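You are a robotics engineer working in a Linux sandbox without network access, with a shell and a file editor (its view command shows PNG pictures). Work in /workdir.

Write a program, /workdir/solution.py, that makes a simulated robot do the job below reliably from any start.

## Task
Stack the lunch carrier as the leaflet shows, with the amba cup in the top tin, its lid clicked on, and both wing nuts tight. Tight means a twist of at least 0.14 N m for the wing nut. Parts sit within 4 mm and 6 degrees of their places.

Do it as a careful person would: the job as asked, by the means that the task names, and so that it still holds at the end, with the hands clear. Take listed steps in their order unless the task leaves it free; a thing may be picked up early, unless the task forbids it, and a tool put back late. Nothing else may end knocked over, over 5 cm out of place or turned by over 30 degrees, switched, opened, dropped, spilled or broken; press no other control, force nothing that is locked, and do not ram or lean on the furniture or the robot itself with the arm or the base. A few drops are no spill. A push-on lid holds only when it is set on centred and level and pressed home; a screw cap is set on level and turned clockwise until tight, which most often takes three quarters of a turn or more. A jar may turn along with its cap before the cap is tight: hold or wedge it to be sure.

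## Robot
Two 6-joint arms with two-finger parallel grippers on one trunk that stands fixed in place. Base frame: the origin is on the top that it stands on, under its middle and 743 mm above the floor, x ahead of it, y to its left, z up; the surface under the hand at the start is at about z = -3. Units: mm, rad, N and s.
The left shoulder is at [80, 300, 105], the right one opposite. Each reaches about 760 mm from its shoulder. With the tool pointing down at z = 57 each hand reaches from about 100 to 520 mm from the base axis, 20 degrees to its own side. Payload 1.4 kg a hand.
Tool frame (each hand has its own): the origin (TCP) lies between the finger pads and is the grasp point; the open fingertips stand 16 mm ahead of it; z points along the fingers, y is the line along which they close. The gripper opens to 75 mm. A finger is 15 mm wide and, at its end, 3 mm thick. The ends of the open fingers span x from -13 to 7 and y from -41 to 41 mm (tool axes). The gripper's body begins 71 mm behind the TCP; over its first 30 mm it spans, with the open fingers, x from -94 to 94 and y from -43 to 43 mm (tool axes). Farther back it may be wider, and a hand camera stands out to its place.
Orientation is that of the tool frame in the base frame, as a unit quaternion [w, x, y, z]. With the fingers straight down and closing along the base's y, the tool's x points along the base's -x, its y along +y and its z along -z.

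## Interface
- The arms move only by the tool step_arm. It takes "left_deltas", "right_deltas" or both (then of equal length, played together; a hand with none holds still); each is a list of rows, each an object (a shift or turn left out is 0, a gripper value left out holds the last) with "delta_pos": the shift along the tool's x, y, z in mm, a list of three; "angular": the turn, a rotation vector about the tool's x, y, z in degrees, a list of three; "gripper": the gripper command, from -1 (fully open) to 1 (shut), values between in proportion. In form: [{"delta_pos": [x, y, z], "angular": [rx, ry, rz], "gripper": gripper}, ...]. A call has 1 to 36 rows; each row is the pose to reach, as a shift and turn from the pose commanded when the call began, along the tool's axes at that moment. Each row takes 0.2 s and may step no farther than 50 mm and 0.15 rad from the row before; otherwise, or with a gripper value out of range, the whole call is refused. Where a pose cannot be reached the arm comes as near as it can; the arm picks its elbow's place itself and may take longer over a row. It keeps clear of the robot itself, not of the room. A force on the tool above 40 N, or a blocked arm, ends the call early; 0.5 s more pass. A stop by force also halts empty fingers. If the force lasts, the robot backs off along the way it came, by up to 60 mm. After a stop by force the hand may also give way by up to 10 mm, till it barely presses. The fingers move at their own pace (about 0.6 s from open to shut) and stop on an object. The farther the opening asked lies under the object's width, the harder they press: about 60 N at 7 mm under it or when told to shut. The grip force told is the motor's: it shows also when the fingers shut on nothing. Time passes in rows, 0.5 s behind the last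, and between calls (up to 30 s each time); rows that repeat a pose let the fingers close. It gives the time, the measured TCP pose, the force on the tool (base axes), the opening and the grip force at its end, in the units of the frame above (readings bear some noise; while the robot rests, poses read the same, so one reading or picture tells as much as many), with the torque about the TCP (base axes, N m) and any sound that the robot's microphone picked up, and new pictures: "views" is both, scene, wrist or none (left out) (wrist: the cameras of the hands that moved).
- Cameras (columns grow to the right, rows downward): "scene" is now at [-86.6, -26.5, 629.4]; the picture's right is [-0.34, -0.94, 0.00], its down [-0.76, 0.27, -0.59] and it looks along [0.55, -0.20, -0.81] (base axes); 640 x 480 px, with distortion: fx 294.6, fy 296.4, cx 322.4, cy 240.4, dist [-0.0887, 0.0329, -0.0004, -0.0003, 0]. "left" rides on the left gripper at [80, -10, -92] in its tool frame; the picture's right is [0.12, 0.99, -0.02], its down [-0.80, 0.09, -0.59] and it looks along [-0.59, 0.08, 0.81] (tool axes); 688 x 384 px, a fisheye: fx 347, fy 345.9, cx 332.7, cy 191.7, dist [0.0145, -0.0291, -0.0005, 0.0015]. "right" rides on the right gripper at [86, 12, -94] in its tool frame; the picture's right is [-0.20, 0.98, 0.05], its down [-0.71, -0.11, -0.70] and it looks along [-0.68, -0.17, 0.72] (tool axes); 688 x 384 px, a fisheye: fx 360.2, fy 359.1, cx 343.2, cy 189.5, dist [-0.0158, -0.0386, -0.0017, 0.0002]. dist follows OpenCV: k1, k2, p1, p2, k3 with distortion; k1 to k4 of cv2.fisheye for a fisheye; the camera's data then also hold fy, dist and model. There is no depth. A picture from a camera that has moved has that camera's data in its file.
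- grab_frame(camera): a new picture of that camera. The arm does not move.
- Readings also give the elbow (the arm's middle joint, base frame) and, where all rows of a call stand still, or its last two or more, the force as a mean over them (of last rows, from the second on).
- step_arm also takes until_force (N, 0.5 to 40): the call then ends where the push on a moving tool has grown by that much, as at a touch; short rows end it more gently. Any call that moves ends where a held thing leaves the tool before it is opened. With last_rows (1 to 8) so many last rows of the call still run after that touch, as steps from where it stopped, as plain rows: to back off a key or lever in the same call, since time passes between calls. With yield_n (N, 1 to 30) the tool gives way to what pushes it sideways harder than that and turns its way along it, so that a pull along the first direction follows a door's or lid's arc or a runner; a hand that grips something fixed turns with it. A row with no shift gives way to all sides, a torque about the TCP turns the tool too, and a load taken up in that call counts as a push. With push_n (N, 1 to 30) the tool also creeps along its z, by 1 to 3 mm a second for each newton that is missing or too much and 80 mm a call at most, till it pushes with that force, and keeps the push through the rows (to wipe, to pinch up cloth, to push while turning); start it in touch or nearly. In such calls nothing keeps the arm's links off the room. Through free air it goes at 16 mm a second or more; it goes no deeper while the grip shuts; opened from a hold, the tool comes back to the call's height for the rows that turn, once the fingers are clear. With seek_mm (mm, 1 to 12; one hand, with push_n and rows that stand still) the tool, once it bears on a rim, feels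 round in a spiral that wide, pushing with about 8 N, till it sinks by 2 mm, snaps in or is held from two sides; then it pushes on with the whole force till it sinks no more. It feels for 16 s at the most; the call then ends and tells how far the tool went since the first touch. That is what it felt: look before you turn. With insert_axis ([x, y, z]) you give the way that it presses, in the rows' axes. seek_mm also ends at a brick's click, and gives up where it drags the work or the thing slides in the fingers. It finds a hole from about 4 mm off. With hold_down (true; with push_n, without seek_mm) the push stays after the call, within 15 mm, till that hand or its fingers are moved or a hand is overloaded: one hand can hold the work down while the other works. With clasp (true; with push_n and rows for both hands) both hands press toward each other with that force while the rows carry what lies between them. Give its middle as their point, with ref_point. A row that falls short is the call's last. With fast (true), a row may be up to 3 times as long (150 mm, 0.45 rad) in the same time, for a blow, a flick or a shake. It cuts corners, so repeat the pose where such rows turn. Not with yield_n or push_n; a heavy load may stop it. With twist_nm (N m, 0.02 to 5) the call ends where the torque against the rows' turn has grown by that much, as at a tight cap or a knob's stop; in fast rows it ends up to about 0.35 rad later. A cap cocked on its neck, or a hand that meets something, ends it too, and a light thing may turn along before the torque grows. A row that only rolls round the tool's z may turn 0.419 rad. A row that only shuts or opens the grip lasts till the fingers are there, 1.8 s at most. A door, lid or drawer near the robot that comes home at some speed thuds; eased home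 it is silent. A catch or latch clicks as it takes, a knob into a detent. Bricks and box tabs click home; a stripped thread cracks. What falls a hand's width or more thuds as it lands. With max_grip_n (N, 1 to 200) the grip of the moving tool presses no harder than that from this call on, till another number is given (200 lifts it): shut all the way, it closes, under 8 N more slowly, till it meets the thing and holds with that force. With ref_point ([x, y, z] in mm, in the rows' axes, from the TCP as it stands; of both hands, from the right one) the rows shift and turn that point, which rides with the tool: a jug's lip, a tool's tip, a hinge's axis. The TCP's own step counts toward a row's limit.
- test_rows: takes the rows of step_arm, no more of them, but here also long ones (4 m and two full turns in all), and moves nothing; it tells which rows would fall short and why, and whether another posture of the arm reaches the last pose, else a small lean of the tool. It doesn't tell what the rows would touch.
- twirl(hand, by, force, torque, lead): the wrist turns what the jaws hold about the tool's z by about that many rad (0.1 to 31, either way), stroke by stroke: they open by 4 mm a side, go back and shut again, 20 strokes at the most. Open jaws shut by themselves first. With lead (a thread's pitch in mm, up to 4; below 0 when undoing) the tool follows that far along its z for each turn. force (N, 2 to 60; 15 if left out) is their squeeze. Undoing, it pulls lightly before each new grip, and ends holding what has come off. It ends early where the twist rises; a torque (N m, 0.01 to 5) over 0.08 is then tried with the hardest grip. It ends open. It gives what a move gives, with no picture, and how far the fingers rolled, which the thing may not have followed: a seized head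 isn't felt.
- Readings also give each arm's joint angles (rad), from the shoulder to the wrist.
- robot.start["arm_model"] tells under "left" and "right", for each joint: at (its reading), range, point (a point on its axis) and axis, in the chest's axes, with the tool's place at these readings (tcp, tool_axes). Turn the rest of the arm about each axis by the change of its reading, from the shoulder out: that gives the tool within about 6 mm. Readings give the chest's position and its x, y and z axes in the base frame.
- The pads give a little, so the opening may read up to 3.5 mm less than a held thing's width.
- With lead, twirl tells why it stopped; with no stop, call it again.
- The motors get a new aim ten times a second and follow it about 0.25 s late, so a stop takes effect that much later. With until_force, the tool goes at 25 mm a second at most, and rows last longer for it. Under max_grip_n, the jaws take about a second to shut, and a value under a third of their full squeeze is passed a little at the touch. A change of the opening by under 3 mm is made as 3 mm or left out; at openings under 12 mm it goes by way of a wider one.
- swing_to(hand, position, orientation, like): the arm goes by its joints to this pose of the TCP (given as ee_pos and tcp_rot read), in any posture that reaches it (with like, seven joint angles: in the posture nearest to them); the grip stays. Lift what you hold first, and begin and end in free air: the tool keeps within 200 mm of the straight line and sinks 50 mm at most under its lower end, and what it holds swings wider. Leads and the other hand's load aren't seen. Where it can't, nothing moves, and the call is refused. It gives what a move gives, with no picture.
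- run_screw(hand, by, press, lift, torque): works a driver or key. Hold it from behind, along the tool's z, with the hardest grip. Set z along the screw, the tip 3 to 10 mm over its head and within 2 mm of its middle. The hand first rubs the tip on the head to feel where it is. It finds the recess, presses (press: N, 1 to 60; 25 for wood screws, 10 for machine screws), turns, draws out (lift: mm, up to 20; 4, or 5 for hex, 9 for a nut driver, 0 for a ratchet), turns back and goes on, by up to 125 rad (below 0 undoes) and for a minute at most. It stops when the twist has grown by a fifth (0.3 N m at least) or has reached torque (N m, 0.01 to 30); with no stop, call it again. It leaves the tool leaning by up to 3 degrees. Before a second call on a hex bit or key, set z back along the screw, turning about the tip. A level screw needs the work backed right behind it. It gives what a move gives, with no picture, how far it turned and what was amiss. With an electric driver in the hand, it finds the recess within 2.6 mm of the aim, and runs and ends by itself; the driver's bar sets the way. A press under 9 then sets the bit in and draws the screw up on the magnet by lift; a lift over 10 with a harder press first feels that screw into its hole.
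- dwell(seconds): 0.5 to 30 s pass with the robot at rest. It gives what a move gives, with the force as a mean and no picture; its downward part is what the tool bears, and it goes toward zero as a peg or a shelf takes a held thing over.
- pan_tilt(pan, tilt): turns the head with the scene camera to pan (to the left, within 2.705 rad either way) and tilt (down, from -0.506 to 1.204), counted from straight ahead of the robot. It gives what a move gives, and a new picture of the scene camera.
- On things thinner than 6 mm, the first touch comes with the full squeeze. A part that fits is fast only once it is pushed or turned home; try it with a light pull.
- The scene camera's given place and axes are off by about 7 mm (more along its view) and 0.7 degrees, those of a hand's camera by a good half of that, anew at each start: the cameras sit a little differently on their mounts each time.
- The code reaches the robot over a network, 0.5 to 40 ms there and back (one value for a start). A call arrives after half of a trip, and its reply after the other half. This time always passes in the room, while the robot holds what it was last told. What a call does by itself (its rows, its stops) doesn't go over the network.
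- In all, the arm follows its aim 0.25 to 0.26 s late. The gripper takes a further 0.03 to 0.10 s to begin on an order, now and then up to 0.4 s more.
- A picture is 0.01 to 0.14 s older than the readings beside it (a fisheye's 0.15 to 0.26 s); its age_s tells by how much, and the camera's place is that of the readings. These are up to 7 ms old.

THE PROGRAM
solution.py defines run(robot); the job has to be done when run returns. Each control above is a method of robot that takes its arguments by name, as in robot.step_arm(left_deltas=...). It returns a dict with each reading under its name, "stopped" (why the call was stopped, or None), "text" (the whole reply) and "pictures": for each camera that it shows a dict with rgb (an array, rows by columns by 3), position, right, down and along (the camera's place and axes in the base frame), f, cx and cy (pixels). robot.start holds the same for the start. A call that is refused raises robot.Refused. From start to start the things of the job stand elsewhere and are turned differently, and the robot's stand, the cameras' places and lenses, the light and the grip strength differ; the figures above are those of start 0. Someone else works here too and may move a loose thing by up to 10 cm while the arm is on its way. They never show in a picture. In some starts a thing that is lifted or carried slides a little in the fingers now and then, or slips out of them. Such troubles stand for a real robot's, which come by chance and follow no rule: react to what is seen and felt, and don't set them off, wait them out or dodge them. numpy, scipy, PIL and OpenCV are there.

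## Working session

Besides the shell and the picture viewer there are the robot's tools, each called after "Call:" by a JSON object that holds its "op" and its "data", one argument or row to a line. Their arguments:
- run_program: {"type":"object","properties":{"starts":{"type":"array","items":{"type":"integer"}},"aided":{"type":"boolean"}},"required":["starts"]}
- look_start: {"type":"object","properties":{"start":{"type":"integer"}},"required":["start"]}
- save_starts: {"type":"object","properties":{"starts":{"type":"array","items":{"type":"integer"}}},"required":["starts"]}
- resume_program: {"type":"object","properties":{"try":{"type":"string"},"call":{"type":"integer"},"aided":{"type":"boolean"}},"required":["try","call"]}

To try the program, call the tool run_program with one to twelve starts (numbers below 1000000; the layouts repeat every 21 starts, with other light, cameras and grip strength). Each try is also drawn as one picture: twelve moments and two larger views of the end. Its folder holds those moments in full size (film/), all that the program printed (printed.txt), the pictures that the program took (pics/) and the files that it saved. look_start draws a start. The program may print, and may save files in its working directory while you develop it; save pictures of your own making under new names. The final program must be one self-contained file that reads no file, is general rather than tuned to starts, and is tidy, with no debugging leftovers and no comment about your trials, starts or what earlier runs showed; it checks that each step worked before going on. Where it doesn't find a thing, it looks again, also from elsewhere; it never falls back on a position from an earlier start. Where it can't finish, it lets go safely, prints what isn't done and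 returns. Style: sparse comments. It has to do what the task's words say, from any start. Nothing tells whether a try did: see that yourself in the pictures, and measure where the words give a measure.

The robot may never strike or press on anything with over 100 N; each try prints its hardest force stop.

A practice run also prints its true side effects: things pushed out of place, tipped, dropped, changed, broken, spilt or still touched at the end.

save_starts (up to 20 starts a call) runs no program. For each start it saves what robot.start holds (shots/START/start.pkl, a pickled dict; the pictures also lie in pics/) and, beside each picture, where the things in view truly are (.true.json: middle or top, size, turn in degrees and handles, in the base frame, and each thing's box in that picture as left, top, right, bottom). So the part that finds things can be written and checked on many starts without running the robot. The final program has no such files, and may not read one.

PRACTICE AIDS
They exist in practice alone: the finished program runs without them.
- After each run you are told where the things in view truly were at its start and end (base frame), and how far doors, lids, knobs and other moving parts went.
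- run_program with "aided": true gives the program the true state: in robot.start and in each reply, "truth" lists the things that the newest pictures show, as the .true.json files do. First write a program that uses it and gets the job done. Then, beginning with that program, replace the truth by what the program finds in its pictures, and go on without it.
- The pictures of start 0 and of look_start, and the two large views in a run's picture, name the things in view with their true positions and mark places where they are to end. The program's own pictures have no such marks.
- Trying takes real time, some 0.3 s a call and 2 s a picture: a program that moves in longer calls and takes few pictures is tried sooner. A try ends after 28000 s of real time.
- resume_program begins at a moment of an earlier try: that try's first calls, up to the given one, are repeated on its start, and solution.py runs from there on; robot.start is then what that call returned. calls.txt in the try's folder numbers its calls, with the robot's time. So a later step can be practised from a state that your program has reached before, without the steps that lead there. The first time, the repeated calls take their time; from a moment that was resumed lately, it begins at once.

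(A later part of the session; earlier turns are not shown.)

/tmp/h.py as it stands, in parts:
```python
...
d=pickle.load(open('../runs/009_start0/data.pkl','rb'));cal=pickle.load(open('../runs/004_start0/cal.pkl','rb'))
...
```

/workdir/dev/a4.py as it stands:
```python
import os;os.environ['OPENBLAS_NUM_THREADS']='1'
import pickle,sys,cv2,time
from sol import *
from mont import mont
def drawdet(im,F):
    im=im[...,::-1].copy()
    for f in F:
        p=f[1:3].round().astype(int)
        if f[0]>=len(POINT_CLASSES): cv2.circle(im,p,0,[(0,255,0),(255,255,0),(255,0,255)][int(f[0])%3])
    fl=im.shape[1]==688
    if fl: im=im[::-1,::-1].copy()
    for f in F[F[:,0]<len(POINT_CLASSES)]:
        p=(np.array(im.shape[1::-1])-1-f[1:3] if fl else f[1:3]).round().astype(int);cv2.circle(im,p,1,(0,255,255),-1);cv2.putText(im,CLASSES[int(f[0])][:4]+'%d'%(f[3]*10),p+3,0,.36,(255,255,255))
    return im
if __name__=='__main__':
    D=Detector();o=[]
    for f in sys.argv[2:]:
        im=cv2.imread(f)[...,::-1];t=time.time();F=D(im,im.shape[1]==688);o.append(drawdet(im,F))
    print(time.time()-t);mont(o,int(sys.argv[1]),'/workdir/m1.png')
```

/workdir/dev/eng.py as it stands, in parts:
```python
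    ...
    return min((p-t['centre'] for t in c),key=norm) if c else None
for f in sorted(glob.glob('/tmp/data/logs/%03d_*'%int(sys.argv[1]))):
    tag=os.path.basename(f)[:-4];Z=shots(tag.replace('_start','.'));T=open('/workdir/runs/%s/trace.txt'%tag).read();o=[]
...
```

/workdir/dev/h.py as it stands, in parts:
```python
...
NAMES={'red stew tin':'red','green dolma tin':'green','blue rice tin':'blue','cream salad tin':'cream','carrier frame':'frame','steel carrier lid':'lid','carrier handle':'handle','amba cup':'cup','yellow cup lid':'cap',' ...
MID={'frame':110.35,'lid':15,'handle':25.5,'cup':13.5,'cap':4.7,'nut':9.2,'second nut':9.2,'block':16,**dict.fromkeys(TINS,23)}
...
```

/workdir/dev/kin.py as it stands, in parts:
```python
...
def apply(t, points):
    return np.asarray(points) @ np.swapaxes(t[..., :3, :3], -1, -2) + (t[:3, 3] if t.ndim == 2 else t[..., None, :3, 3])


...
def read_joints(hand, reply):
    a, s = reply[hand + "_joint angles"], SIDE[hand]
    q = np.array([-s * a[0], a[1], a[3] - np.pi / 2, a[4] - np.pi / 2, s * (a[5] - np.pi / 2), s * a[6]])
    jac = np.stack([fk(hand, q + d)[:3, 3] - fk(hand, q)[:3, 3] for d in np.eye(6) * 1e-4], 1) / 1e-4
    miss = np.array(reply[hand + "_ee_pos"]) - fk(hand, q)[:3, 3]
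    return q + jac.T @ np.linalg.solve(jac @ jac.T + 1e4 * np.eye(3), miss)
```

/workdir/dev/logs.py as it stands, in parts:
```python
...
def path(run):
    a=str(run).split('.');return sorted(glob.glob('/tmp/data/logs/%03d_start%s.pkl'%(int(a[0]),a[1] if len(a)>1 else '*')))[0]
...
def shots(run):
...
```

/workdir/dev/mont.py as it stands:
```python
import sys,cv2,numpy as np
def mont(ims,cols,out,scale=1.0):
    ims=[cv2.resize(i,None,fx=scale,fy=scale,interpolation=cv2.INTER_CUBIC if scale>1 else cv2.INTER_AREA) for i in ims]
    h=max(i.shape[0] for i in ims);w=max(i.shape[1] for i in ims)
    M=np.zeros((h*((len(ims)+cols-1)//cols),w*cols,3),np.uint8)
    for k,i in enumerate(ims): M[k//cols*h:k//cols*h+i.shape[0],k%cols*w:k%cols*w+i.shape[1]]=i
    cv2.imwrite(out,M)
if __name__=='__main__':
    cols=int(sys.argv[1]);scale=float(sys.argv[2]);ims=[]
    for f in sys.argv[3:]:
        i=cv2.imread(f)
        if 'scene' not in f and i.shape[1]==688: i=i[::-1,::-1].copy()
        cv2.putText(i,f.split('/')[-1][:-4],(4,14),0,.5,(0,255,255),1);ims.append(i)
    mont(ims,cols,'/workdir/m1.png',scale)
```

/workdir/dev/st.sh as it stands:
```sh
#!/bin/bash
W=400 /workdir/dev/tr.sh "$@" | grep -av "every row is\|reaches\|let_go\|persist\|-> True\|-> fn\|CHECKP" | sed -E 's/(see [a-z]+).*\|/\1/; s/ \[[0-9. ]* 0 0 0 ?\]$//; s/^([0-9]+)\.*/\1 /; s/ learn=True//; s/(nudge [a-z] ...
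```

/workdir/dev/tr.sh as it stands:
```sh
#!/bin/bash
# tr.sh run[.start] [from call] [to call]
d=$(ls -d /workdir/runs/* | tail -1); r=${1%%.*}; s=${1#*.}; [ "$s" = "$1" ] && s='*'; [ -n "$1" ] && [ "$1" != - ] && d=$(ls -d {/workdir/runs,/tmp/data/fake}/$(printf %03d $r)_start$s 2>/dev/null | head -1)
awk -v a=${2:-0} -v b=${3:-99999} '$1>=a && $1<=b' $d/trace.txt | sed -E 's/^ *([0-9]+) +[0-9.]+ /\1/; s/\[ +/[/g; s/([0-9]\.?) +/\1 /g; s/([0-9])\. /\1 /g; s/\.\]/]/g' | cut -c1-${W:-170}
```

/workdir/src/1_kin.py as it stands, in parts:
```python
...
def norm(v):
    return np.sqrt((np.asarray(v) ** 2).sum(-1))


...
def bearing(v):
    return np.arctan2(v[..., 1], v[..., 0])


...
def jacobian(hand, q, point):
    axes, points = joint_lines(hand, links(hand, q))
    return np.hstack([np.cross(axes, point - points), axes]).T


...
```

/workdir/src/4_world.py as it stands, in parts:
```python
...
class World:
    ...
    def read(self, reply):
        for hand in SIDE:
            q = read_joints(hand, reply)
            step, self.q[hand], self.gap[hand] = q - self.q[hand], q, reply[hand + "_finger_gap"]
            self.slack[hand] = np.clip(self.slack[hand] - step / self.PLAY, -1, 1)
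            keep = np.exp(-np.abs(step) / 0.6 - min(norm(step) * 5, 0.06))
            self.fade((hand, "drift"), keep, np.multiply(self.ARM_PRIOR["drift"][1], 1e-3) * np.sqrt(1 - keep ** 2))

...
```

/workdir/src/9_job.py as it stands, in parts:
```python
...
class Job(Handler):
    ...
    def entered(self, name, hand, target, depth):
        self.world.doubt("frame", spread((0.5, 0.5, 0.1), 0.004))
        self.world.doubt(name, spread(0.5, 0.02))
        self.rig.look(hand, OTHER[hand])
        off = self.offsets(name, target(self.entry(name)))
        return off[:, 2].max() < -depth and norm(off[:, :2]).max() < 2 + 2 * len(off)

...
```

```bash
cd /workdir/dev; cat > ent.py <<'EOF'
"""ent.py RUN : at each 'entered' of a nut: believed and true offset from the rod's tip"""
from logs import *
from h import NAMES,MID
import re
np.set_printoptions(precision=1,suppress=True,floatmode='fixed')
for run in sys.argv[1:]:
    Z=shots(run);tag=os.path.basename(path(run))[:-4];T=open('/workdir/runs/%s/trace.txt'%tag).read();print(run,'scale %.3f'%Z[-1]['scale'])
    for m in re.finditer(r'(\d+) +[\d.]+ \.*(engage|entered|feel_round) ((?:second )?nut) (left|right)(?: fn (\d)\n)?',T):
        n,name=int(m[1]),m[3]
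        if m[2]=='engage': print('\n ',name[:2],m[4][0],m[5],n,end=': ');k=0
        if m[2]!='entered' or k==2: continue
        k+=1;ss=[s for s in Z if n<s['n']<=n+2];s=ss[-1];tr=sum((x['truth'] or [] for x in ss),[]);sc=s['scale']
        P=s['poses'][name];F=s['poses']['frame'];tips=apply(F,np.array([(ROD_X,0,ROD_TOP),(-ROD_X,0,ROD_TOP)])*sc);b=min((P[:3,3]-t for t in tips),key=norm)
        nut=min((t for t in tr if t['name']=='wing nut'),key=lambda t:norm(t['centre']-P[:3,3]),default=None);fr=[t for t in tr if t['name']=='carrier frame']
        if not nut or not fr: print('?',end='');continue
        fr=fr[0];tt=[np.array(fr['centre'])+sc*(rot(2,np.radians(fr['yaw']))@(x,0,110.35)) for x in(ROD_X,-ROD_X)];t=min((nut['centre']-9.2*sc*P[:3,2]-x for x in tt),key=norm)
        print('b%s t%s tilt%d/%d'%(b,t,np.degrees(np.arccos(P[2,2])),nut['tilt']),end='  ')
    print()
EOF
python3 ent.py 039.232 039.235 039.247 039.248 039.241 | sed 's/\[ /[/g; s/  */ /g'
```

```text
039.232 scale 0.947

 nu r 0 690: b[2.9 -0.6 0.4] t[3.0 -0.4 0.6] tilt0/3 b[3.0 1.2 0.5] t[3.1 2.6 0.6] tilt1/3 
 nu r 1 704: b[3.6 2.4 0.6] t[4.1 3.6 0.6] tilt1/3 b[3.0 2.1 0.6] t[3.1 3.8 0.6] tilt2/4 
 nu r 2 738: b[4.2 2.1 0.3] t[3.1 3.7 0.7] tilt1/1 b[7.6 2.0 0.4] t[7.1 3.8 0.7] tilt2/1 
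 nu r 3 755: b[7.8 1.4 0.1] t[7.1 2.8 0.7] tilt2/1 b[9.3 1.1 -7.7] t[8.0 2.6 -7.3] tilt0/1 
 nu r 4 790: b[6.1 1.4 0.6] t[7.3 2.9 0.8] tilt1/5 b[8.4 2.1 -9.3] t[8.2 2.7 -9.3] tilt1/5 
 nu r 5 809: b[2.7 1.2 -0.1] t[1.3 1.7 -0.2] tilt1/2 b[1.6 0.2 -4.9] t[0.2 0.8 -5.2] tilt1/0 
 se r 0 893: b[1.1 0.3 -4.4] t[-0.0 -1.7 -5.2] tilt1/0 b[0.9 0.2 -4.5] t[-0.0 -1.8 -5.2] tilt1/0 
039.235 scale 0.959

 nu r 0 659: b[1.8 -0.6 0.5] t[-0.1 0.8 -0.7] tilt0/5 b[1.7 -0.6 0.6] t[1.0 1.0 0.3] tilt1/6 
 nu r 1 682: b[4.2 -1.7 1.0] t[3.9 -1.0 0.3] tilt1/6 b[4.9 0.6 1.3] t[5.0 2.0 0.3] tilt1/7 
 nu r 2 714: b[2.7 -2.0 1.3] t[2.0 -0.9 0.4] tilt2/7 b[3.4 0.1 1.5] t[2.0 1.0 0.4] tilt1/7 
 nu r 3 731: b[3.2 -0.9 1.2] t[3.0 -0.0 0.4] tilt1/8 b[4.7 0.8 1.5] t[4.0 2.0 1.4] tilt1/8 
 nu r 4 751: b[2.1 -1.8 1.5] t[1.1 -0.9 0.4] tilt2/9 b[2.4 -0.6 1.6] t[1.1 1.1 0.4] tilt2/9 
 nu r 5 771: b[2.2 -0.2 1.4] t[1.1 0.0 0.4] tilt1/8 b[1.7 -0.1 -4.0] t[-0.0 0.9 -5.6] tilt0/0 
 se r 0 850: b[3.5 1.2 1.7] t[0.1 -2.5 -0.6] tilt1/4 b[2.0 1.2 -3.0] t[0.2 -0.6 -5.6] tilt1/0 
039.247 scale 0.946

 nu r 0 670: b[2.0 1.0 0.9] t[3.4 2.8 0.9] tilt0/10 b[2.2 1.4 0.7] t[3.3 3.9 0.9] tilt1/10 
 nu r 1 687: b[2.3 0.7 0.6] t[4.2 2.8 0.9] tilt1/10 b[2.8 2.8 0.9] t[3.4 4.9 0.9] tilt2/11 
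 nu r 2 723: b[0.6 0.5 0.1] t[-0.7 0.9 -1.1] tilt1/8 b[0.8 -0.4 -4.1] t[0.3 0.8 -5.1] tilt0/0 
 se r 0 805: b[-0.6 0.8 -1.2] t[-0.3 -0.7 -2.1] tilt0/6 b[0.4 1.0 -4.2] t[-0.4 -1.5 -5.1] tilt1/0 
039.248 scale 0.948

 nu r 0 719: b[3.4 -0.0 0.6] t[3.0 2.6 0.6] tilt1/3 b[3.3 2.0 0.5] t[2.0 3.7 0.6] tilt1/3 
 nu r 1 736: b[3.0 -1.2 0.9] t[3.0 0.7 0.6] tilt1/5 b[1.5 -0.0 0.1] t[1.1 1.7 -0.4] tilt1/5 
 nu r 2 771: b[2.8 -0.9 0.8] t[3.2 0.7 0.6] tilt2/4 b[3.5 1.3 0.9] t[5.1 2.6 0.6] tilt1/4 
 nu r 3 791: b[2.2 1.0 0.5] t[3.1 2.6 0.6] tilt1/4 b[4.4 0.7 0.7] t[5.1 2.7 0.6] tilt1/3 
 nu r 4 819: b[1.0 0.1 -0.1] t[1.0 2.6 -0.4] tilt0/3 b[0.7 -0.2 -5.3] t[0.9 1.5 -5.4] tilt0/0 
 se r 0 931: b[1.2 -0.3 -3.0] t[0.2 -0.4 -3.4] tilt0/2 b[1.1 -0.3 -2.8] t[0.1 -0.5 -3.4] tilt0/2 
 se r 1 941: b[1.2 -0.2 -5.9] t[0.2 -1.5 -5.4] tilt0/0 b[1.1 -0.1 -6.1] t[0.2 -1.5 -5.4] tilt0/0 
039.241 scale 0.952

 nu l 0 797: b[2.4 -5.1 3.5] t[1.4 -1.9 -2.7] tilt2/18 b[3.8 -6.8 2.5] t[2.6 -3.9 -4.6] tilt4/36 
 nu l 1 826: b[ 6.6 -11.0 2.9] t[5.3 -8.2 -5.6] tilt3/53 b[ 8.4 -12.9 -5.2] t[ 7.5 -9.6 -12.7] tilt0/79 
 nu l 2 845: b[1.3 -5.3 6.2] t[0.9 -0.9 -4.7] tilt3/23 b[1.6 -5.5 6.1] t[-0.2 -2.0 -4.7] tilt3/24 
 nu l 3 895: b[3.8 -6.6 -0.9] t[3.6 -5.6 -1.7] tilt0/25 b[3.7 -5.4 -4.2] t[2.5 -3.6 -4.7] tilt0/42 
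 nu l 4 947: b[4.9 -7.0 -2.0] t[3.7 -5.6 -0.7] tilt1/83 b[5.3 -6.1 -4.2] t[3.8 -3.5 -2.7] tilt1/96 
 nu l 5 967: b[-0.5 0.1 -10.8] t[-3.7 5.7 -10.7] tilt2/96 b[-0.0 -0.1 -10.5] t[-3.8 5.8 -10.7] tilt2/96 
 nu l 0 1034: b[1.9 0.1 -3.6] t[-1.5 1.5 -3.8] tilt0/13 b[1.5 0.2 -3.6] t[-0.5 1.5 -3.8] tilt0/13 
 nu l 1 1059: b[-1.1 0.3 -0.9] t[-2.3 2.2 -2.7] tilt1/13 b[-0.2 -0.4 -3.2] t[-0.1 1.0 -4.7] tilt0/5 
 nu l 2 1091: b[1.0 4.7 -7.1] t[10.1 4.1 -4.7] tilt0/4 b[2.3 4.6 -6.2] t[10.2 4.3 -4.7] tilt1/4 
 nu l 3 1112: b[1.5 0.7 -6.0] t[0.1 1.3 -5.7] tilt0/0 b[3.1 0.4 -6.8] t[-0.1 1.3 -5.7] tilt0/0 
 nu l 4 1144: b[5.6 1.8 2.8] t[3.1 2.5 1.3] tilt2/4 b[6.5 0.6 2.8] t[4.1 1.6 1.3] tilt2/3 
 nu l 5 1185: b[7.5 -0.8 2.7] t[5.0 -0.5 1.3] tilt2/3 b[7.2 0.7 2.6] t[5.1 1.6 1.3] tilt2/2 
 nu l 6 1213: b[4.3 0.6 -2.8] t[0.9 0.7 -4.7] tilt1/5 b[4.0 0.6 -2.7] t[0.8 0.7 -4.7] tilt1/5 
 se l 0 1342: b[2.8 1.0 2.0] t[4.4 -0.1 0.2] tilt2/2 
```

```bash
cd /workdir/dev; F=nut python3 view.py 039.241 4 mzc 816 817 820 821 1125 1126 1129 1130 1136 1137 1139 1140; ./st.sh 39.241 600 800 | sed 's/frame\[[^]]*\]//g' | cut -c1-5000
```

```text
600 travel R T[280 -293 52]/49 46.4;602 see R nut[-0.7 -2.6 -0.1 -0.1] ;602 slide R T[286 -284 33]/49;604 see R nut[-0.1 -2.1 -0.1 -0.4] ;604 slide R T[290 -278 23]/49;606 see R nut[0.5 -2.7 -0.1 -0.2] ;606 close_in R fn (right);606 slide R T[293 -274 15]/49 5;608 see R nut[0.2 -2.2 -0.1 -0.3] ;608 nudge R [0.7 2.1 -2.8 -0 -0 0 ];610 see R nut[-0.1 -2.2 -0.1 -0.3] ;610 nudge R [-1.2 1.6 -2.9 0 0 0 ];612 see R nut[-0 -1.8 -0.1 -0.2] ;612 nudge R [-2.8 1.4 -2.7 -0 0 -0 ];614 see R nut[0 -2 -0.1 -0.2] ;614 nudge R [-3.4 1.7 -3.1 -0 0 -0 ];615 jaws R 0 max_grip_n=40;616  -> 28.3;617 see R nut[-0.8 -2.2 -1.7 -5.7] ;617 withdraw R [0 0 1] 40;617 slide R T[298 -276 57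]/49;619 see R nut[-0.3 -2.5 -2.1 -2.7] ;619  -> R;619 face [263.9 120.6 202.2];619 gaze 0.427 0.826;620 see scene nut[1.5 -2.2 -0.3 -2.7] ;620 insert nut R;620 present nut R;620 best_turn nut R T[264 120 202]/91 A(36, 4, 4) (0,2.95,25.9);620  -> T[0 0 0]/0;620 travel R T[249 119 248]/160;623 see scene nut[-1.4 -1.2 -1.4 0 ] ;624 see R nut[-0.6 -1.8 -1.4 -0.4] ;624 watch R [265.2 120.8 217.1] A(2, 4, 4) (0.485,0.635) ();624 go_and_see L [265.2 120.8 217.1] 150 (0.485,0.635) ([136.3 -18.5 7.3]) A(3, 6);624 travel L T[277 174 218]/-151 75;626 see L nut[0.3 -2.7 -1.5 -0.5] ;626 watch R [265.2 120.8 217.1] A(2, 4, 4) (0.428,0.578) ([56.7 -104.2 -89.5]);626 go_and_see L [265.2 120.8 217.1] 150 (0.428,0.578) ([136.3 -18.5 7.3],[56.7 -104.2 -89;626 travel L T[252 192 196]/-152 75;628 see L nut[-0.9 -1.9 -1.3 0.6] ;628 watch R [265.2 120.8 217.1] A(2, 4, 4) (0.407,0.557) ([108.7 -111.8 -47.9]);628 go_and_see L [265.2 120.8 217.1] 150 (0.407,0.557) ([136.3 -18.5 7.3],[108.7 -111.8 -4;628 travel L T[266 176 205]/-145 75;630 see L nut[0.2 -2.6 -1.6 -0.5] ;630 watch R [265.2 120.8 217.1] A(2, 4, 4) (0.219,0.369) ([49.7 -108.1 -84.1]);630 go_and_see L [265.2 120.8 217.1] 150 (0.219,0.369) ([136.3 -18.5 7.3],[49.7 -108.1 -84;630 travel L T[275 232 249]/157 75;632 see L nut[-1.7 -2.1 -1.8 -0.3] ;632 watch R [265.2 120.8 217.1] A(2, 4, 4) (0.417,0.567) ([91.8 -183.5 -39.1]);632 go_and_see L [265.2 120.8 217.1] 150 (0.417,0.567) ([136.3 -18.5 7.3],[91.8 -183.5 -39;632 travel L T[271 183 203]/-158 75;633 ! step_arm stopped in row 6 (right hand): the held thing L the tool; the commanded pos;633 anchor L;634 anchor R;635 TROUBLE stopped in row 6 (right hand): the held thing L the tool; the commanded pose i;635 recover;635 jaws R 42.4;636  -> 42.4;636 withdraw R [0 0 1];636 slide R T[250 117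 286]/160;637 travel L T[250 480 230]/-137 rest=1;638 travel R T[250 -480 230]/137 rest=1;639 sweep;639 gaze -1.15 0.95;640 see scene nut[-165.3 224 202.8 -81.1] ;640 gaze -0.4 0.95;641 see scene nut[-165.8 223.5 202.9 -80.9] ;641 gaze 0.4 0.95;642 see scene nut[-165.7 223.1 202.8 -80.9] ;642 gaze 1.15 0.95;643 see scene nut[-165.9 223.2 202.8 -80.8] ;643 locate nut stopped in row 6 (right hand): the held ;643 inspect [264.8 118.7 217.3] 160 (0.6,1.1);643 go_and_see L [264.8 118.7 217.3] 160 (0.6,1.1) ();643 travel L T[261 148 256]/-174 75;645 see L nut[-165.7 223.4 202.7 -80.8] ;645 inspect [264.9 118.7 217.3] 220 (0.6,1.1);645 go_and_see L [264.9 118.7 217.3] 220 (0.6,1.1) ();645 travel L T[220 158 305]/-159 75;647 see L nut[-165.7 223.4 202.7 -80.7] ;647 inspect [264.9 118.5 217.2] 190 (0.6,1.1);647 go_and_see L [264.9 118.5 217.2] 190 (0.6,1.1) ();647 travel L T[241 150 281]/-155 75;649 see L nut[-165.7 223.5 202.6 -80.7] ;649 search nut;649 travel L T[250 480 230]/-137 rest=1;650 sweep [-1.5 -0.9 -0.2 0.4 1.1] 0.793;650 gaze -1.51 0.793;651 see scene ;651 gaze -0.859 0.793;652 see scene ;652 gaze -0.209 0.793;653 see scene ;653 gaze 0.441 0.793;654 see scene ;654 gaze 1.09 0.793;655 see scene ;655 sweep [-1.2 -0.5 0.1 0.8 1.4] 0.782;655 gaze -1.18 0.782;656 see scene ;656 gaze -0.528 0.782;657 see scene ;657 gaze 0.122 0.782;658 see scene ;658 gaze 0.772 0.782;659 see scene ;659 gaze 1.42 0.782;660 see scene ;660 sweep [-1.1 -0.5 0.2 0.8 1.5] 0.945;660 gaze -1.13 0.945;661 see scene ;661 gaze -0.477 0.945;662 see scene ;662 gaze 0.173 0.945;663 see scene ;663 gaze 0.823 0.945;664 see scene ;664 gaze 1.47 0.945;665 see scene ;665 inspect [263.4 119.4 -1.5] 280;665 go_and_see L [263.4 119.4 -1.5] 280 (0.75,1.45) ();665 travel L T[212 195 132]/-178 75;667 see L ;667 inspect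 [320 100 -1.6] 280;667 go_and_see L [320 100 -1.6] 280 (0.75,1.45) ();667 travel L T[271 192 121]/-166 75;669 see L ;669 inspect [130 100 -1.6] 280;669 go_and_see L [130 100 -1.6] 280 (0.75,1.45) ();669 travel L T[187 162 135]/-111 75;671 see L ;671 inspect [320 300 -1.5] 280;671 go_and_see L [320 300 -1.5] 280 (0.75,1.45) ();671 travel L T[280 289 152]/-104 75;673 see L ;673 inspect [130 300 -1.5] 280;673 go_and_see L [130 300 -1.5] 280 (0.75,1.45) ();673 TROUBLE no place to look from;673 inspect [320 -100 -1.5] 280;673 travel L T[250 480 230]/-137 rest=1;674 go_and_see R [320 -100 -1.5] 280 (0.75,1.45) ();674 travel R T[247 -175 124]/-164 75;676 see R ;676 inspect [510 100 -1.5] 280;676 travel R T[250 -480 230]/
```

View /workdir/m1.png

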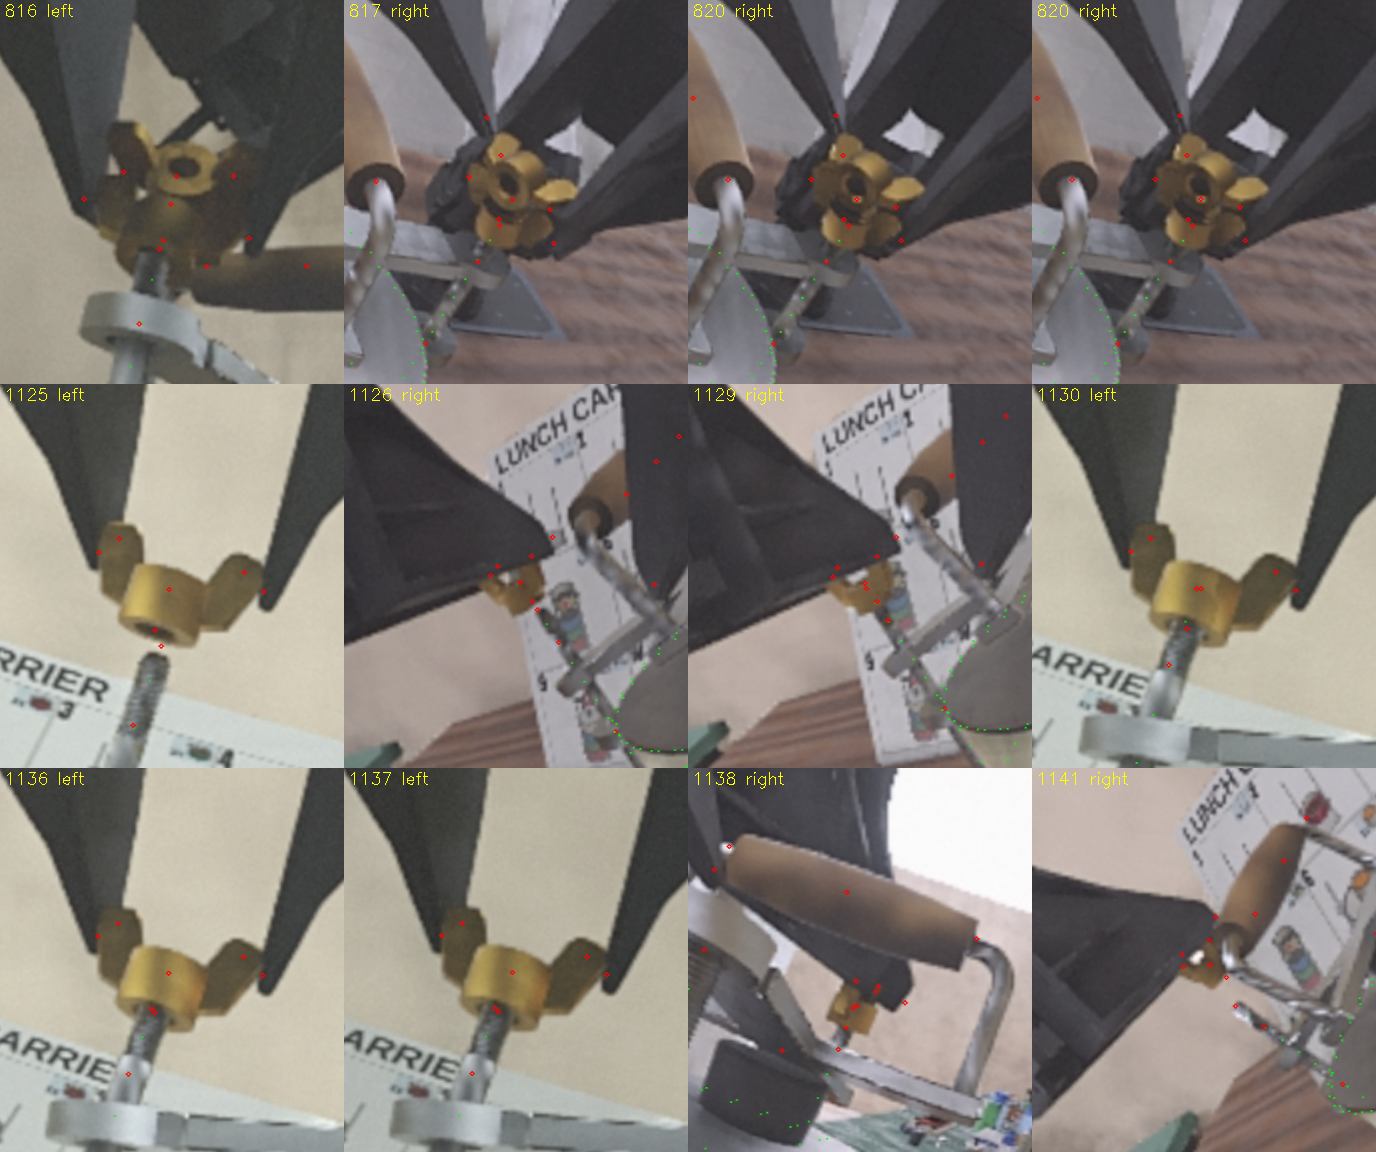

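```bash
cd /workdir/dev; ps aux | grep -E '[l]abel|[j]anitor|[t]rain' | cut -c1-150; cat /tmp/data/label38.log | tail -5; ./st.sh 39.241 1128 1146 | cut -c1-2500; ./st.sh 39.241 1257 1480 | sed 's/frame\[[^]]*\]//g' | tr ';' '\n' | grep -v 'gaze\|travel\|go_and\|slide\|nudge' | tr '\n' ';' | cut -c1-4500; grep -n "def main\|argv" label.py | head
```

```text
agent     7874  0.0  0.1   5408  4248 ?        S    04:36   0:00 /bin/bash ./janitor.sh
038.224 449 kept 309 bad 7
038.227 310 kept 205 bad 6
038.228 529 kept 355 bad 27
038.230 494 kept 351 bad 6
038.215 452 kept 294 bad 7
1128 JUMP frame ;1128 see L frame[3.9 3 -1.4 -9.5] nut[-3.4 -0.9 -1.9 0.2];1129 see R frame[-2.6 0.4 -1.8 0 ] nut[-3.3 -0.5 -2.2 0.2];1129 entered nut L fn 1.5;1130 see L frame[-2.8 1.1 -1.4 0.2] nut[-3 -0.5 -2.2 0.4];1131 see R frame[-3.1 0.9 -1.4 1 ] nut[-3.8 -0.6 -2.7 0.1];1131 study nut L fn;1131 watch L [257.4 132.8 216.6] A(4, 4, 4) (0.15,0.55) ();1131 go_and_see R [257.4 132.8 216.6] 150 (0.15,0.55) ([117.2 21.4 42.1]) A(5, 6);1131 travel R T[205 10 243]/169 75;1133 see R frame[-1.3 -1.7 -1.4 1.4] nut[-2 -1.3 -0.2 0.1];1133 watch L [258.2 129.8 216.5] A(4, 4, 4) (0.15,0.55) ([140.8 186.2 -47.2]);1133 go_and_see R [258.2 129.8 216.5] 150 (0.15,0.55) ([119.1 21.7 44.1],[140.8 186.2 -47.;1133 travel R T[286 22 255]/-19 75;1135 see R frame[-1.6 -1.8 -1.3 0.3] nut[-3.8 -2.3 -1.6 0.2];1136 JUMP frame ;1136 see L frame[6.6 3.8 -1 -11.3] nut[-3.1 -0.9 -2.4 0.8];1136 entered nut L fn 1.5;1137 see L frame[6.9 3.8 -1 -11.5] nut[-2.7 -0.8 -2.3 1.1];1138 JUMP frame ;1138 see R frame[-0.1 -1.2 -1.2 -0 ] nut[-2.9 -0.9 -2.4 1.1];1138  -> False;1138  -> False;1138 slide L T[255 132 235]/-174 mm=5;1139 study nut L fn anew=True;1139 watch L [262.1 130.6 216.8] A(4, 4, 4) (0.15,0.55) ([-69.8 212.7 6.2]);1139 go_and_see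 R [262.1 130.6 216.8] 150 (0.15,0.55) ([116.5 16.8 49.1],[-69.8 212.7 6.2];1139 travel R T[176 -2 255]/-168 75;1141 see R frame[-0 -2.3 -1 0.9] nut[-1.5 -2.4 -3 0.6];1141 watch L [263 131 216.9] A(4, 4, 4) (0.15,0.55) ([-69.8 212.7 6.2],[165.9 218.2 -38.5];1141 go_and_see R [263 131 216.9] 150 (0.15,0.55) ([116.8 15.4 47.7],[-69.8 212.7 6.2],[16;1141 travel R T[314 54 290]/-11 75;1143 see R frame[0.7 -2.4 -1.1 1.2] nut[-1 -2.7 -2.5 0.3];1144 see L frame[-1 -1.7 -1 1 ] nut[-2.5 -2.5 -1.5 -0.2];1144 engage nut L fn 4;1144 align nut L fn;1145 see L frame[-0.9 -1.8 -1 0.9] nut[-2.4 -2.4 -1.2 -0.2];1146 see R frame[-0.8 -1.7 -1 1 ] nut[-2.1 -2.3 -1.1 -0.4];1146 nudge L [-2 4.9 -7.2 -0 -0 0 ];
1257 see R  nut[-0.6 -1.9 0.1 0.8];1257 sits nut;1257 DONE fitting the nut [([263.0, 134.0, 212.0], 90.0, 0), ([210.0, 108.0, 5.0], 87.0, 9;1257 locate second nut None;1257 face [430.5 -102.2 9.6];1258 see scene second nut[215.4 -216.9 7.1 56 ] ;1258 confirm second nut;1258 lies_there second nut;1258 inspect [430.5 -102.3 9.6] 200 sights=();1261 see R second nut[215.4 -216.8 7.1 55.9] ;1261 inspect [430.5 -102.2 9.6] 170 sights=([-51.9 33 -183.8]);1263 see R second nut[215.4 -216.9 7.1 55.9] ;1263  -> False;1263 search second nut;1264 sweep [-1.1 -0.4 0.2 0.9 1.5] 1.04;1265 see scene ;1266 JUMP second nut [208.1 106.2];1266 see scene  second nut[1.1 -0.7 -3.2 4.4];1267 see scene  second nut[4.6 1.8 -11 -1.7];1268 JUMP frame ;1268 see scene  second nut[1.6 0.1 -5.2 -2.8];1269 see scene  second nut[-0.1 -0.8 -1.4 -1.4];1269 lies_there second nut;1269 inspect [202.1 108.5 7.5] 200 sights=();1271 see L  second nut[-2.1 -1.6 3.9 -5.5];1271 inspect [199.8 107.9 11.8] 170 sights=([65.7 -95.4 -163.5]);1273 see L  second nut[-2.5 -1.3 2 -1.8];1273 stack second nut;1273 take second nut {};1273 stage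 second nut {};1273 drag second nut;1273 jaws L 0 max_grip_n=20;1274  -> 0.2;1277 see L  second nut[-1.1 -0.6 1.3 -0.2];1277 close_in L fn (left);1279 see L  second nut[-1.5 -0.7 1.1 1 ];1281 see L  second nut[-1.6 -0.8 0.9 1.1];1283 withdraw L [0 0 1];1284 confirm second nut;1284 lies_there second nut;1284 inspect [191.7 188.8 4.4] 200 sights=();1286 see L  second nut[-2.1 -2.6 -0.7 0.9];1288 see L  second nut[-2.1 -2.8 -0.7 0.8];1291 see L  second nut[-1.9 -2.3 -0.4 -0.2];1293 see L  second nut[-2 -2.7 -1 0.2];1296 see L  second nut[-1.9 -2.4 -1.2 1.2];1298 see L  second nut[-1.2 -3 -1.3 1.4];1300 see L  second nut[-2.2 -2.4 -0.2 0.1];1300 pick second nut L T[0 12 19]/89;1303 see L  second nut[-0.9 -2.5 -1.4 -0.3];1305 see L  second nut[-1.2 -2.5 -2 -0.6];1307 see L  second nut[-1.5 -2.4 -1.7 -0.7];1307 close_in L fn (left);1309 see L  second nut[-1.7 -2.4 -1.2 -0.4];1311 see L  second nut[-1.8 -2.3 -1.1 -0.2];1313 see L  second nut[-1.8 -2.3 -1.1 -0.1];1315 see L  second nut[-1.9 -2.4 -1 0 ];1316 jaws L 0 max_grip_n=40;1317  -> 29;1318 see L  second nut[-1.4 -2.6 -3.1 0.2];1318 withdraw L [0 0 1] 40;1320 see L  second nut[-0.6 -1.7 -3.1 0 ];1320  -> L;1320 face [280.8 5.6 201.4];1321 see scene  second nut[-1 -1.6 -3.6 -0.2];1321 insert second nut L;1321 present second nut L;1321 best_turn second nut L T[281 5 201]/98 A(36, 4, 4) (0,2.95,25.9);1321  -> T[0 0 0]/-10;1323 see scene  second nut[3.5 -0.4 0.5 0.5];1324 see L  second nut[3.4 -1.9 0.1 0.9];1324 watch L [287 4.2 216.4] A(2, 4, 4) (0.164,0.314) ();1326 see R  second nut[1.8 -2.9 -0.3 -0.1];1326 watch L [287 4.2 216.4] A(2, 4, 4) (0.332,0.482) ([-92.9 188.4 -29.5]);1328 see R  second nut[2.7 -1.7 -0.7 0.6];1328 watch L [287 4.2 216.4] A(2, 4, 4) (0.337,0.487) ([53.9 133.1 -24.4]);1330 see R  second nut[1.5 -2.5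 -0.4 1.6];1330 watch L [287 4.2 216.4] A(2, 4, 4) (0.13,0.28) ([-80.3 89.5 -83.4]);1332 see R  second nut[0.4 -2.4 -1.2 0.8];1332 watch L [287 4.2 216.4] A(2, 4, 4) (0.407,0.557) ([51.1 142.9 -21.9]);1334 see R  second nut[1.5 -2.8 -0.4 1.5];1334 study second nut L fn;1334 watch L [287 4.2 216.4] A(4, 4, 4) (0.15,0.55) ();1336 see R  second nut[0.3 -2.2 0.6 -1.8];1336 watch L [282.2 3.2 216.4] A(4, 4, 4) (0.15,0.55) ([-22.4 230.5 -31.6]);1338 see R  second nut[0.9 -1.1 0 -1.9];1339 see L  second nut[1.2 -2.8 -0.1 -1.7];1342 engage second nut L fn 0;1342 align second nut L fn;1343 see L  second nut[0.5 -2.6 -0.7 -1.4];1344 see R  second nut[0.9 -2.5 -0.6 -0.4];1346 see L  second nut[-0.3 -2.8 -0.8 -0.9];1347 see R  second nut[-0.2 -2.7 -0.8 -1.4];1349 see L  second nut[0.3 -3.4 -0.7 -0.6];1350 see R  second nut[0.2 -3.3 -0.7 -0.6];1351 entered second nut L fn 2.5;1352 see L  second nut[0.5 -2.7 0.1 -1.3];1353 see R  second nut[0.3 -2.8 0.1 -1.1];1353  -> False;1353 feel_round second nut L T[284 4 201]/90 2.8;1354 ! step_arm stopped in row 26 (left hand): the held thing L the tool; the commanded po;1354 anchor L;1355 anchor R;1356 TROUBLE stopped in row 26 (left hand): the held thing L the tool; the commanded pose ;1356 recover;1356 jaws L 42.5;1357  -> 42.7;1357 withdraw L [0 0 1];1360 sweep;1361 see scene  second nut[14.4 -12.5 -207.5 -20.1];1362 see scene  second nut[14.4 -12.5 -207.5 -20.1];1363 see scene  second nut[14.4 -12.5 -207.5 -20.1];1364 see scene  second nut[14.4 -12.5 -207.5 -20.1];1364 locate second nut stopped in row 26 (left hand): the held ;1364 face
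55:  for run in sys.argv[1:]:
```

```bash
cd /workdir/dev; nohup nice python3 label.py 039.232 039.234 039.235 039.239 039.240 039.242 039.243 039.244 039.247 039.248 039.250 039.241 > /tmp/data/label39.log 2>&1 &
cd /workdir/dev; cat > drift.py <<'EOF'
"""drift.py BATCH.. : sideways drift at the first press against what the arm's give predicts"""
from logs import *
from h import NAMES,MID
import re
np.set_printoptions(precision=1,suppress=True,floatmode='fixed')
cnt={}
for f in sorted(sum((glob.glob('/tmp/data/logs/%03d_*'%int(b)) for b in sys.argv[1:]),[])):
    tag=os.path.basename(f)[:-4];Z=shots(tag.replace('_start','.'));T=open('/workdir/runs/%s/trace.txt'%tag).read()
    for m in re.finditer(r'(\d+) +[\d.]+ \.*engage (.*) (left|right) fn (\d)(?s:.*?)(\d+) +[\d.]+ \.*entered(?s:.*?)-> (True|False)',T):
        name,hand,k,n=m[2],m[3],int(m[4]),int(m[5]);key='tin' if name in TINS else name.split()[-1]
        c=cnt.setdefault(key,np.zeros((2,7),int));c[0,k]+=1;c[1,k]+=m[6]=='True'
        if m[6]=='True': continue
        a=[s for s in Z if s['n']<n][-1];b=[s for s in Z if s['n']<=n+2][-1]
        if name not in a['poses'] or name not in b['poses']: continue
        base=SEATS[name].base;d=(b['poses'][name]-b['poses'][base]-a['poses'][name]+a['poses'][base])[:3,3]
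        q=read_joints(hand,b['reply']);J=jacobian(hand,q,b['poses'][name][:3,3])[:3];C=(J/Rig.STIFFNESS)@J.T/1e3
        print(tag[9:],name[:3],hand[0],k,'drift',d,'give/7mm',7*C[:2,2]/C[2,2],'mm/N %.1f'%C[2,2],'dip %.2f'%-b['poses'][hand][2,2])
for k,v in cnt.items(): print(k,v.tolist())
EOF
python3 drift.py 38 39 | sed 's/\[ /[/g; s/  */ /g'
```

```text
212 cap l 0 drift [0.7 -0.6 -0.9] give/7mm [3.1 -2.1] mm/N 3.2 dip 0.93
212 sec r 0 drift [0.0 0.7 -4.6] give/7mm [0.6 0.8] mm/N 6.1 dip 0.07
213 cap r 0 drift [-1.2 -0.7 -5.2] give/7mm [2.7 1.4] mm/N 4.2 dip 0.73
214 cre l 0 drift [1.4 -0.3 -5.9] give/7mm [1.9 -4.6] mm/N 3.4 dip 0.81
214 sec r 0 drift [0.6 -0.5 -2.9] give/7mm [0.3 0.8] mm/N 6.4 dip 0.05
214 sec r 1 drift [2.4 -1.5 -4.3] give/7mm [0.2 0.9] mm/N 6.1 dip 0.00
215 gre r 0 drift [0.4 -0.0 -7.2] give/7mm [3.2 3.6] mm/N 5.3 dip 0.74
215 nut r 0 drift [0.6 0.4 -2.7] give/7mm [0.5 1.1] mm/N 6.0 dip 0.04
216 sec r 0 drift [-0.8 -0.0 -2.8] give/7mm [-0.2 0.9] mm/N 4.9 dip 0.37
217 cre l 0 drift [-0.5 -0.2 -5.3] give/7mm [0.7 -5.1] mm/N 3.2 dip 0.83
217 han l 0 drift [-0.6 1.1 -8.2] give/7mm [3.9 -2.5] mm/N 3.5 dip 0.70
217 sec l 0 drift [0.9 -1.3 -3.5] give/7mm [0.7 -0.9] mm/N 4.6 dip 0.09
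218 blu r 0 drift [4.2 -0.4 -3.0] give/7mm [3.3 2.9] mm/N 4.3 dip 0.84
218 blu r 1 drift [3.5 -0.5 -4.9] give/7mm [3.3 2.9] mm/N 4.4 dip 0.83
227 gre r 0 drift [0.1 -1.1 -4.2] give/7mm [4.2 3.0] mm/N 4.4 dip 0.82
227 cap r 0 drift [-1.4 -2.8 -5.0] give/7mm [3.7 1.9] mm/N 3.4 dip 0.73
227 cap r 1 drift [-2.3 -2.6 -6.5] give/7mm [3.6 1.5] mm/N 3.2 dip 0.72
230 sec r 0 drift [-0.1 1.2 -3.8] give/7mm [0.9 0.2] mm/N 5.4 dip 0.15
232 red r 0 drift [0.3 -0.9 -6.0] give/7mm [3.3 3.4] mm/N 4.8 dip 0.81
232 cre r 0 drift [-0.2 0.3 -6.4] give/7mm [3.6 2.4] mm/N 4.2 dip 0.82
232 nut r 0 drift [0.6 -0.8 -2.2] give/7mm [1.0 0.4] mm/N 5.6 dip 0.16
232 nut r 1 drift [1.4 2.8 -1.8] give/7mm [0.9 0.3] mm/N 5.6 dip 0.14
232 nut r 2 drift [-1.1 2.2 -2.9] give/7mm [1.0 0.5] mm/N 5.9 dip 0.18
232 nut r 3 drift [1.6 2.6 -3.1] give/7mm [1.0 0.6] mm/N 6.0 dip 0.18
232 nut r 4 drift [1.1 0.1 -5.1] give/7mm [0.8 0.5] mm/N 5.6 dip 0.12
232 nut r 5 drift [0.3 0.7 -3.8] give/7mm [1.0 0.6] mm/N 5.9 dip 0.17
235 cre l 0 drift [0.7 0.3 -4.9] give/7mm [1.4 -4.6] mm/N 3.4 dip 0.81
235 nut r 0 drift [-0.3 -0.2 -5.1] give/7mm [0.7 0.6] mm/N 6.3 dip 0.15
235 nut r 1 drift [1.2 -1.7 -4.4] give/7mm [0.6 0.6] mm/N 6.3 dip 0.13
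235 nut r 2 drift [0.8 -2.1 -3.3] give/7mm [0.6 0.6] mm/N 6.3 dip 0.11
235 nut r 3 drift [0.4 -1.6 -4.8] give/7mm [0.5 0.6] mm/N 6.2 dip 0.10
235 nut r 4 drift [0.2 -2.6 -3.6] give/7mm [0.4 0.7] mm/N 6.2 dip 0.07
235 nut r 5 drift [0.2 -0.1 -4.6] give/7mm [0.4 0.7] mm/N 6.3 dip 0.07
235 sec r 0 drift [1.3 1.5 -1.4] give/7mm [0.7 1.1] mm/N 9.2 dip 0.05
239 nut r 0 drift [0.5 1.2 -5.3] give/7mm [0.4 1.0] mm/N 6.3 dip 0.04
240 han l 0 drift [0.1 -0.3 -5.1] give/7mm [3.0 -2.3] mm/N 4.6 dip 0.62
240 nut r 0 drift [-0.7 0.2 -4.6] give/7mm [1.0 0.4] mm/N 3.7 dip 0.02
240 sec r 0 drift [0.4 -0.6 -5.0] give/7mm [0.5 0.7] mm/N 4.2 dip 0.04
241 nut l 0 drift [-1.3 1.3 -1.1] give/7mm [1.2 -1.0] mm/N 6.6 dip 0.22
241 nut l 1 drift [0.2 -3.3 -2.7] give/7mm [1.5 -1.8] mm/N 5.4 dip 0.40
241 nut l 2 drift [0.2 -0.7 0.1] give/7mm [2.1 -2.5] mm/N 4.6 dip 0.56
241 nut l 3 drift [2.3 -4.1 -5.3] give/7mm [3.3 -3.8] mm/N 3.2 dip 0.79
241 nut l 4 drift [2.7 -4.9 -7.0] give/7mm [3.1 -4.0] mm/N 2.7 dip 0.84
241 nut l 1 drift [2.8 -2.3 -4.5] give/7mm [1.7 -1.4] mm/N 5.1 dip 0.27
241 nut l 4 drift [1.0 1.4 -0.3] give/7mm [0.9 -0.8] mm/N 4.2 dip 0.10
241 nut l 5 drift [2.2 -0.6 -3.2] give/7mm [0.9 -0.9] mm/N 4.3 dip 0.09
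241 sec l 0 drift [1.6 0.2 -0.2] give/7mm [2.2 -0.0] mm/N 4.7 dip 0.27
243 blu l 0 drift [0.0 0.9 -4.8] give/7mm [4.4 -3.1] mm/N 4.0 dip 0.81
243 sec r 0 drift [-0.3 2.6 -6.4] give/7mm [1.2 0.7] mm/N 6.2 dip 0.27
247 nut r 0 drift [0.3 1.9 -2.6] give/7mm [0.6 0.8] mm/N 6.1 dip 0.11
247 nut r 1 drift [0.5 0.4 -2.8] give/7mm [0.5 0.9] mm/N 5.9 dip 0.09
247 nut r 2 drift [-0.1 0.1 -4.3] give/7mm [0.6 0.8] mm/N 6.1 dip 0.12
247 sec r 0 drift [0.0 1.2 -4.0] give/7mm [1.3 0.7] mm/N 8.6 dip 0.05
248 cre r 0 drift [-0.7 -1.1 -7.7] give/7mm [4.4 1.2] mm/N 3.6 dip 0.85
248 nut r 0 drift [-0.1 -0.5 -3.0] give/7mm [1.0 0.4] mm/N 5.3 dip 0.17
248 nut r 1 drift [-0.4 -1.6 -3.0] give/7mm [0.9 0.4] mm/N 5.1 dip 0.13
248 nut r 2 drift [1.6 -0.3 -2.5] give/7mm [0.9 0.4] mm/N 5.1 dip 0.13
248 nut r 3 drift [1.0 1.9 -3.0] give/7mm [0.9 0.4] mm/N 5.1 dip 0.13
248 nut r 4 drift [-0.7 0.0 -5.2] give/7mm [1.0 0.4] mm/N 5.2 dip 0.15
250 han l 0 drift [-0.3 1.0 -3.2] give/7mm [3.5 -1.3] mm/N 4.1 dip 0.64
250 nut l 0 drift [1.0 0.6 -3.4] give/7mm [1.4 -1.0] mm/N 5.7 dip 0.20
tin [[91, 1, 0, 0, 0, 0, 0], [81, 0, 0, 0, 0, 0, 0]]
cup [[22, 0, 0, 0, 0, 0, 0], [22, 0, 0, 0, 0, 0, 0]]
cap [[22, 2, 0, 0, 0, 0, 0], [19, 1, 0, 0, 0, 0, 0]]
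lid [[20, 0, 0, 0, 0, 0, 0], [20, 0, 0, 0, 0, 0, 0]]
handle [[20, 0, 0, 0, 0, 0, 0], [17, 0, 0, 0, 0, 0, 0]]
nut [[39, 8, 6, 5, 5, 4, 1], [20, 1, 1, 1, 0, 1, 1]]
```

```bash
cd /workdir/dev; python3 - <<'EOF' | sed 's/\[ /[/g; s/  */ /g'
from logs import *
from h import NAMES,MID
import re
np.set_printoptions(precision=1,suppress=True,floatmode='fixed')
for f in sorted(glob.glob('/tmp/data/logs/03[89]_*')):
    tag=os.path.basename(f)[:-4];Z=shots(tag.replace('_start','.'));T=open('/workdir/runs/%s/trace.txt'%tag).read()
    sz={NAMES[t['name']]:t['size'] for s in Z for t in s['truth'] or [] if t['name'] in NAMES}
    o='%s sc %.3f true %.3f %.3f '%(tag[9:],Z[-1]['scale'],sz['frame'][0]/156,sz['frame'][2]/220.7)
    for m in re.finditer(r'(\d+) +[\d.]+ \.*release ((?:second )?nut) (left|right) frame',T):
        n,name,hand=int(m[1]),m[2],m[3];s=[s for s in Z if s['n']<=n][-1];sc=s['scale'];P=s['poses'][name];F=s['poses']['frame']
        tips=apply(F,np.array([(ROD_X,0,ROD_TOP),(-ROD_X,0,ROD_TOP)])*sc);b=min((P[:3,3]-t for t in tips),key=norm)
        o+='| %s b%s lean%s hd%d'%(hand[0],b,210*F[:2,2],np.degrees(bearing(s['poses'][hand][:3,2])))
    print(o)
EOF
```

```text
212 sc 0.923 true 0.923 0.924 | l b[0.3 -0.2 -6.2] lean[-1.3 0.2] hd-10| r b[0.3 -0.2 -4.2] lean[-0.1 0.3] hd7
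213 sc 0.969 true 0.968 0.970 
214 sc 0.960 true 0.962 0.961 | r b[0.1 -0.5 -4.8] lean[-1.0 0.6] hd48
215 sc 0.961 true 0.968 0.970 | r b[0.1 0.5 -2.8] lean[-1.0 -0.2] hd15| r b[2.2 0.8 -4.4] lean[-1.4 0.4] hd33
216 sc 0.935 true 0.942 0.938 | r b[-0.2 0.1 -3.7] lean[-1.0 0.5] hd14| r b[0.1 -1.3 -4.3] lean[-1.7 0.9] hd92
217 sc 0.981 true 0.981 0.983 | r b[0.5 0.5 -4.8] lean[-0.4 0.1] hd69| l b[0.7 -0.4 -3.2] lean[-1.3 0.2] hd-9
218 sc 0.987 true 0.987 0.988 
220 sc 0.950 true 0.955 0.956 
224 sc 0.940 true 0.949 0.947 | r b[0.8 0.3 -4.9] lean[0.7 0.4] hd94| r b[1.7 0.9 -4.9] lean[-0.8 -0.2] hd38
227 sc 0.949 true 0.955 0.952 
228 sc 1.018 true 1.019 1.019 | r b[1.0 1.0 -5.0] lean[-0.6 -0.3] hd53| r b[1.3 0.5 -5.2] lean[-0.9 1.0] hd10
230 sc 0.935 true 0.942 0.938 | r b[1.8 0.5 -3.3] lean[-1.1 0.2] hd32| r b[0.0 -0.1 -5.3] lean[-0.4 1.6] hd3
232 sc 0.947 true 0.949 0.952 | r b[0.8 0.1 -5.2] lean[-2.4 -0.4] hd7| r b[1.7 0.4 -5.2] lean[-2.2 0.0] hd0
234 sc 0.968 true 0.968 0.970 
235 sc 0.959 true 0.962 0.961 | r b[0.8 -0.1 -4.1] lean[-2.3 0.2] hd14| r b[1.7 1.5 -3.7] lean[-0.9 0.0] hd43
239 sc 0.983 true 0.987 0.988 | r b[0.2 -0.1 -4.5] lean[-1.7 0.8] hd15| r b[-0.1 -0.0 -3.9] lean[-0.1 0.2] hd45
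240 sc 0.954 true 0.962 0.961 | r b[0.1 1.3 -5.0] lean[-1.6 -2.5] hd73| r b[1.1 0.7 -3.8] lean[-2.3 -0.8] hd4
241 sc 0.952 true 0.955 0.956 | l b[1.7 -2.0 -9.0] lean[-1.0 0.1] hd-66| l b[2.9 0.3 -2.8] lean[-1.9 -0.5] hd-1
242 sc 0.961 true 0.968 0.965 | r b[1.0 -0.0 -5.6] lean[-2.3 0.9] hd21| r b[-0.6 -0.2 -6.7] lean[-1.7 0.4] hd2
243 sc 0.925 true 0.929 0.929 | r b[1.9 0.7 -3.7] lean[-2.6 0.8] hd26| r b[0.6 -0.3 -2.3] lean[-2.1 1.9] hd12
244 sc 0.966 true 0.974 0.974 | r b[0.7 0.2 -5.2] lean[-1.4 0.1] hd17| r b[0.4 -0.2 -5.2] lean[-2.5 0.0] hd31
247 sc 0.946 true 0.949 0.947 | r b[-0.0 -0.4 -5.0] lean[-0.2 -0.3] hd12| r b[-0.6 0.6 -5.1] lean[1.1 0.7] hd67
248 sc 0.948 true 0.955 0.952 | r b[-0.9 0.0 -6.0] lean[-1.4 0.6] hd2| r b[0.8 0.0 -5.8] lean[-2.7 1.9] hd83
250 sc 0.972 true 0.974 0.974 | l b[0.6 -0.4 -4.6] lean[-2.1 2.6] hd-69| r b[0.2 -0.1 -5.0] lean[-1.1 0.7] hd22
```

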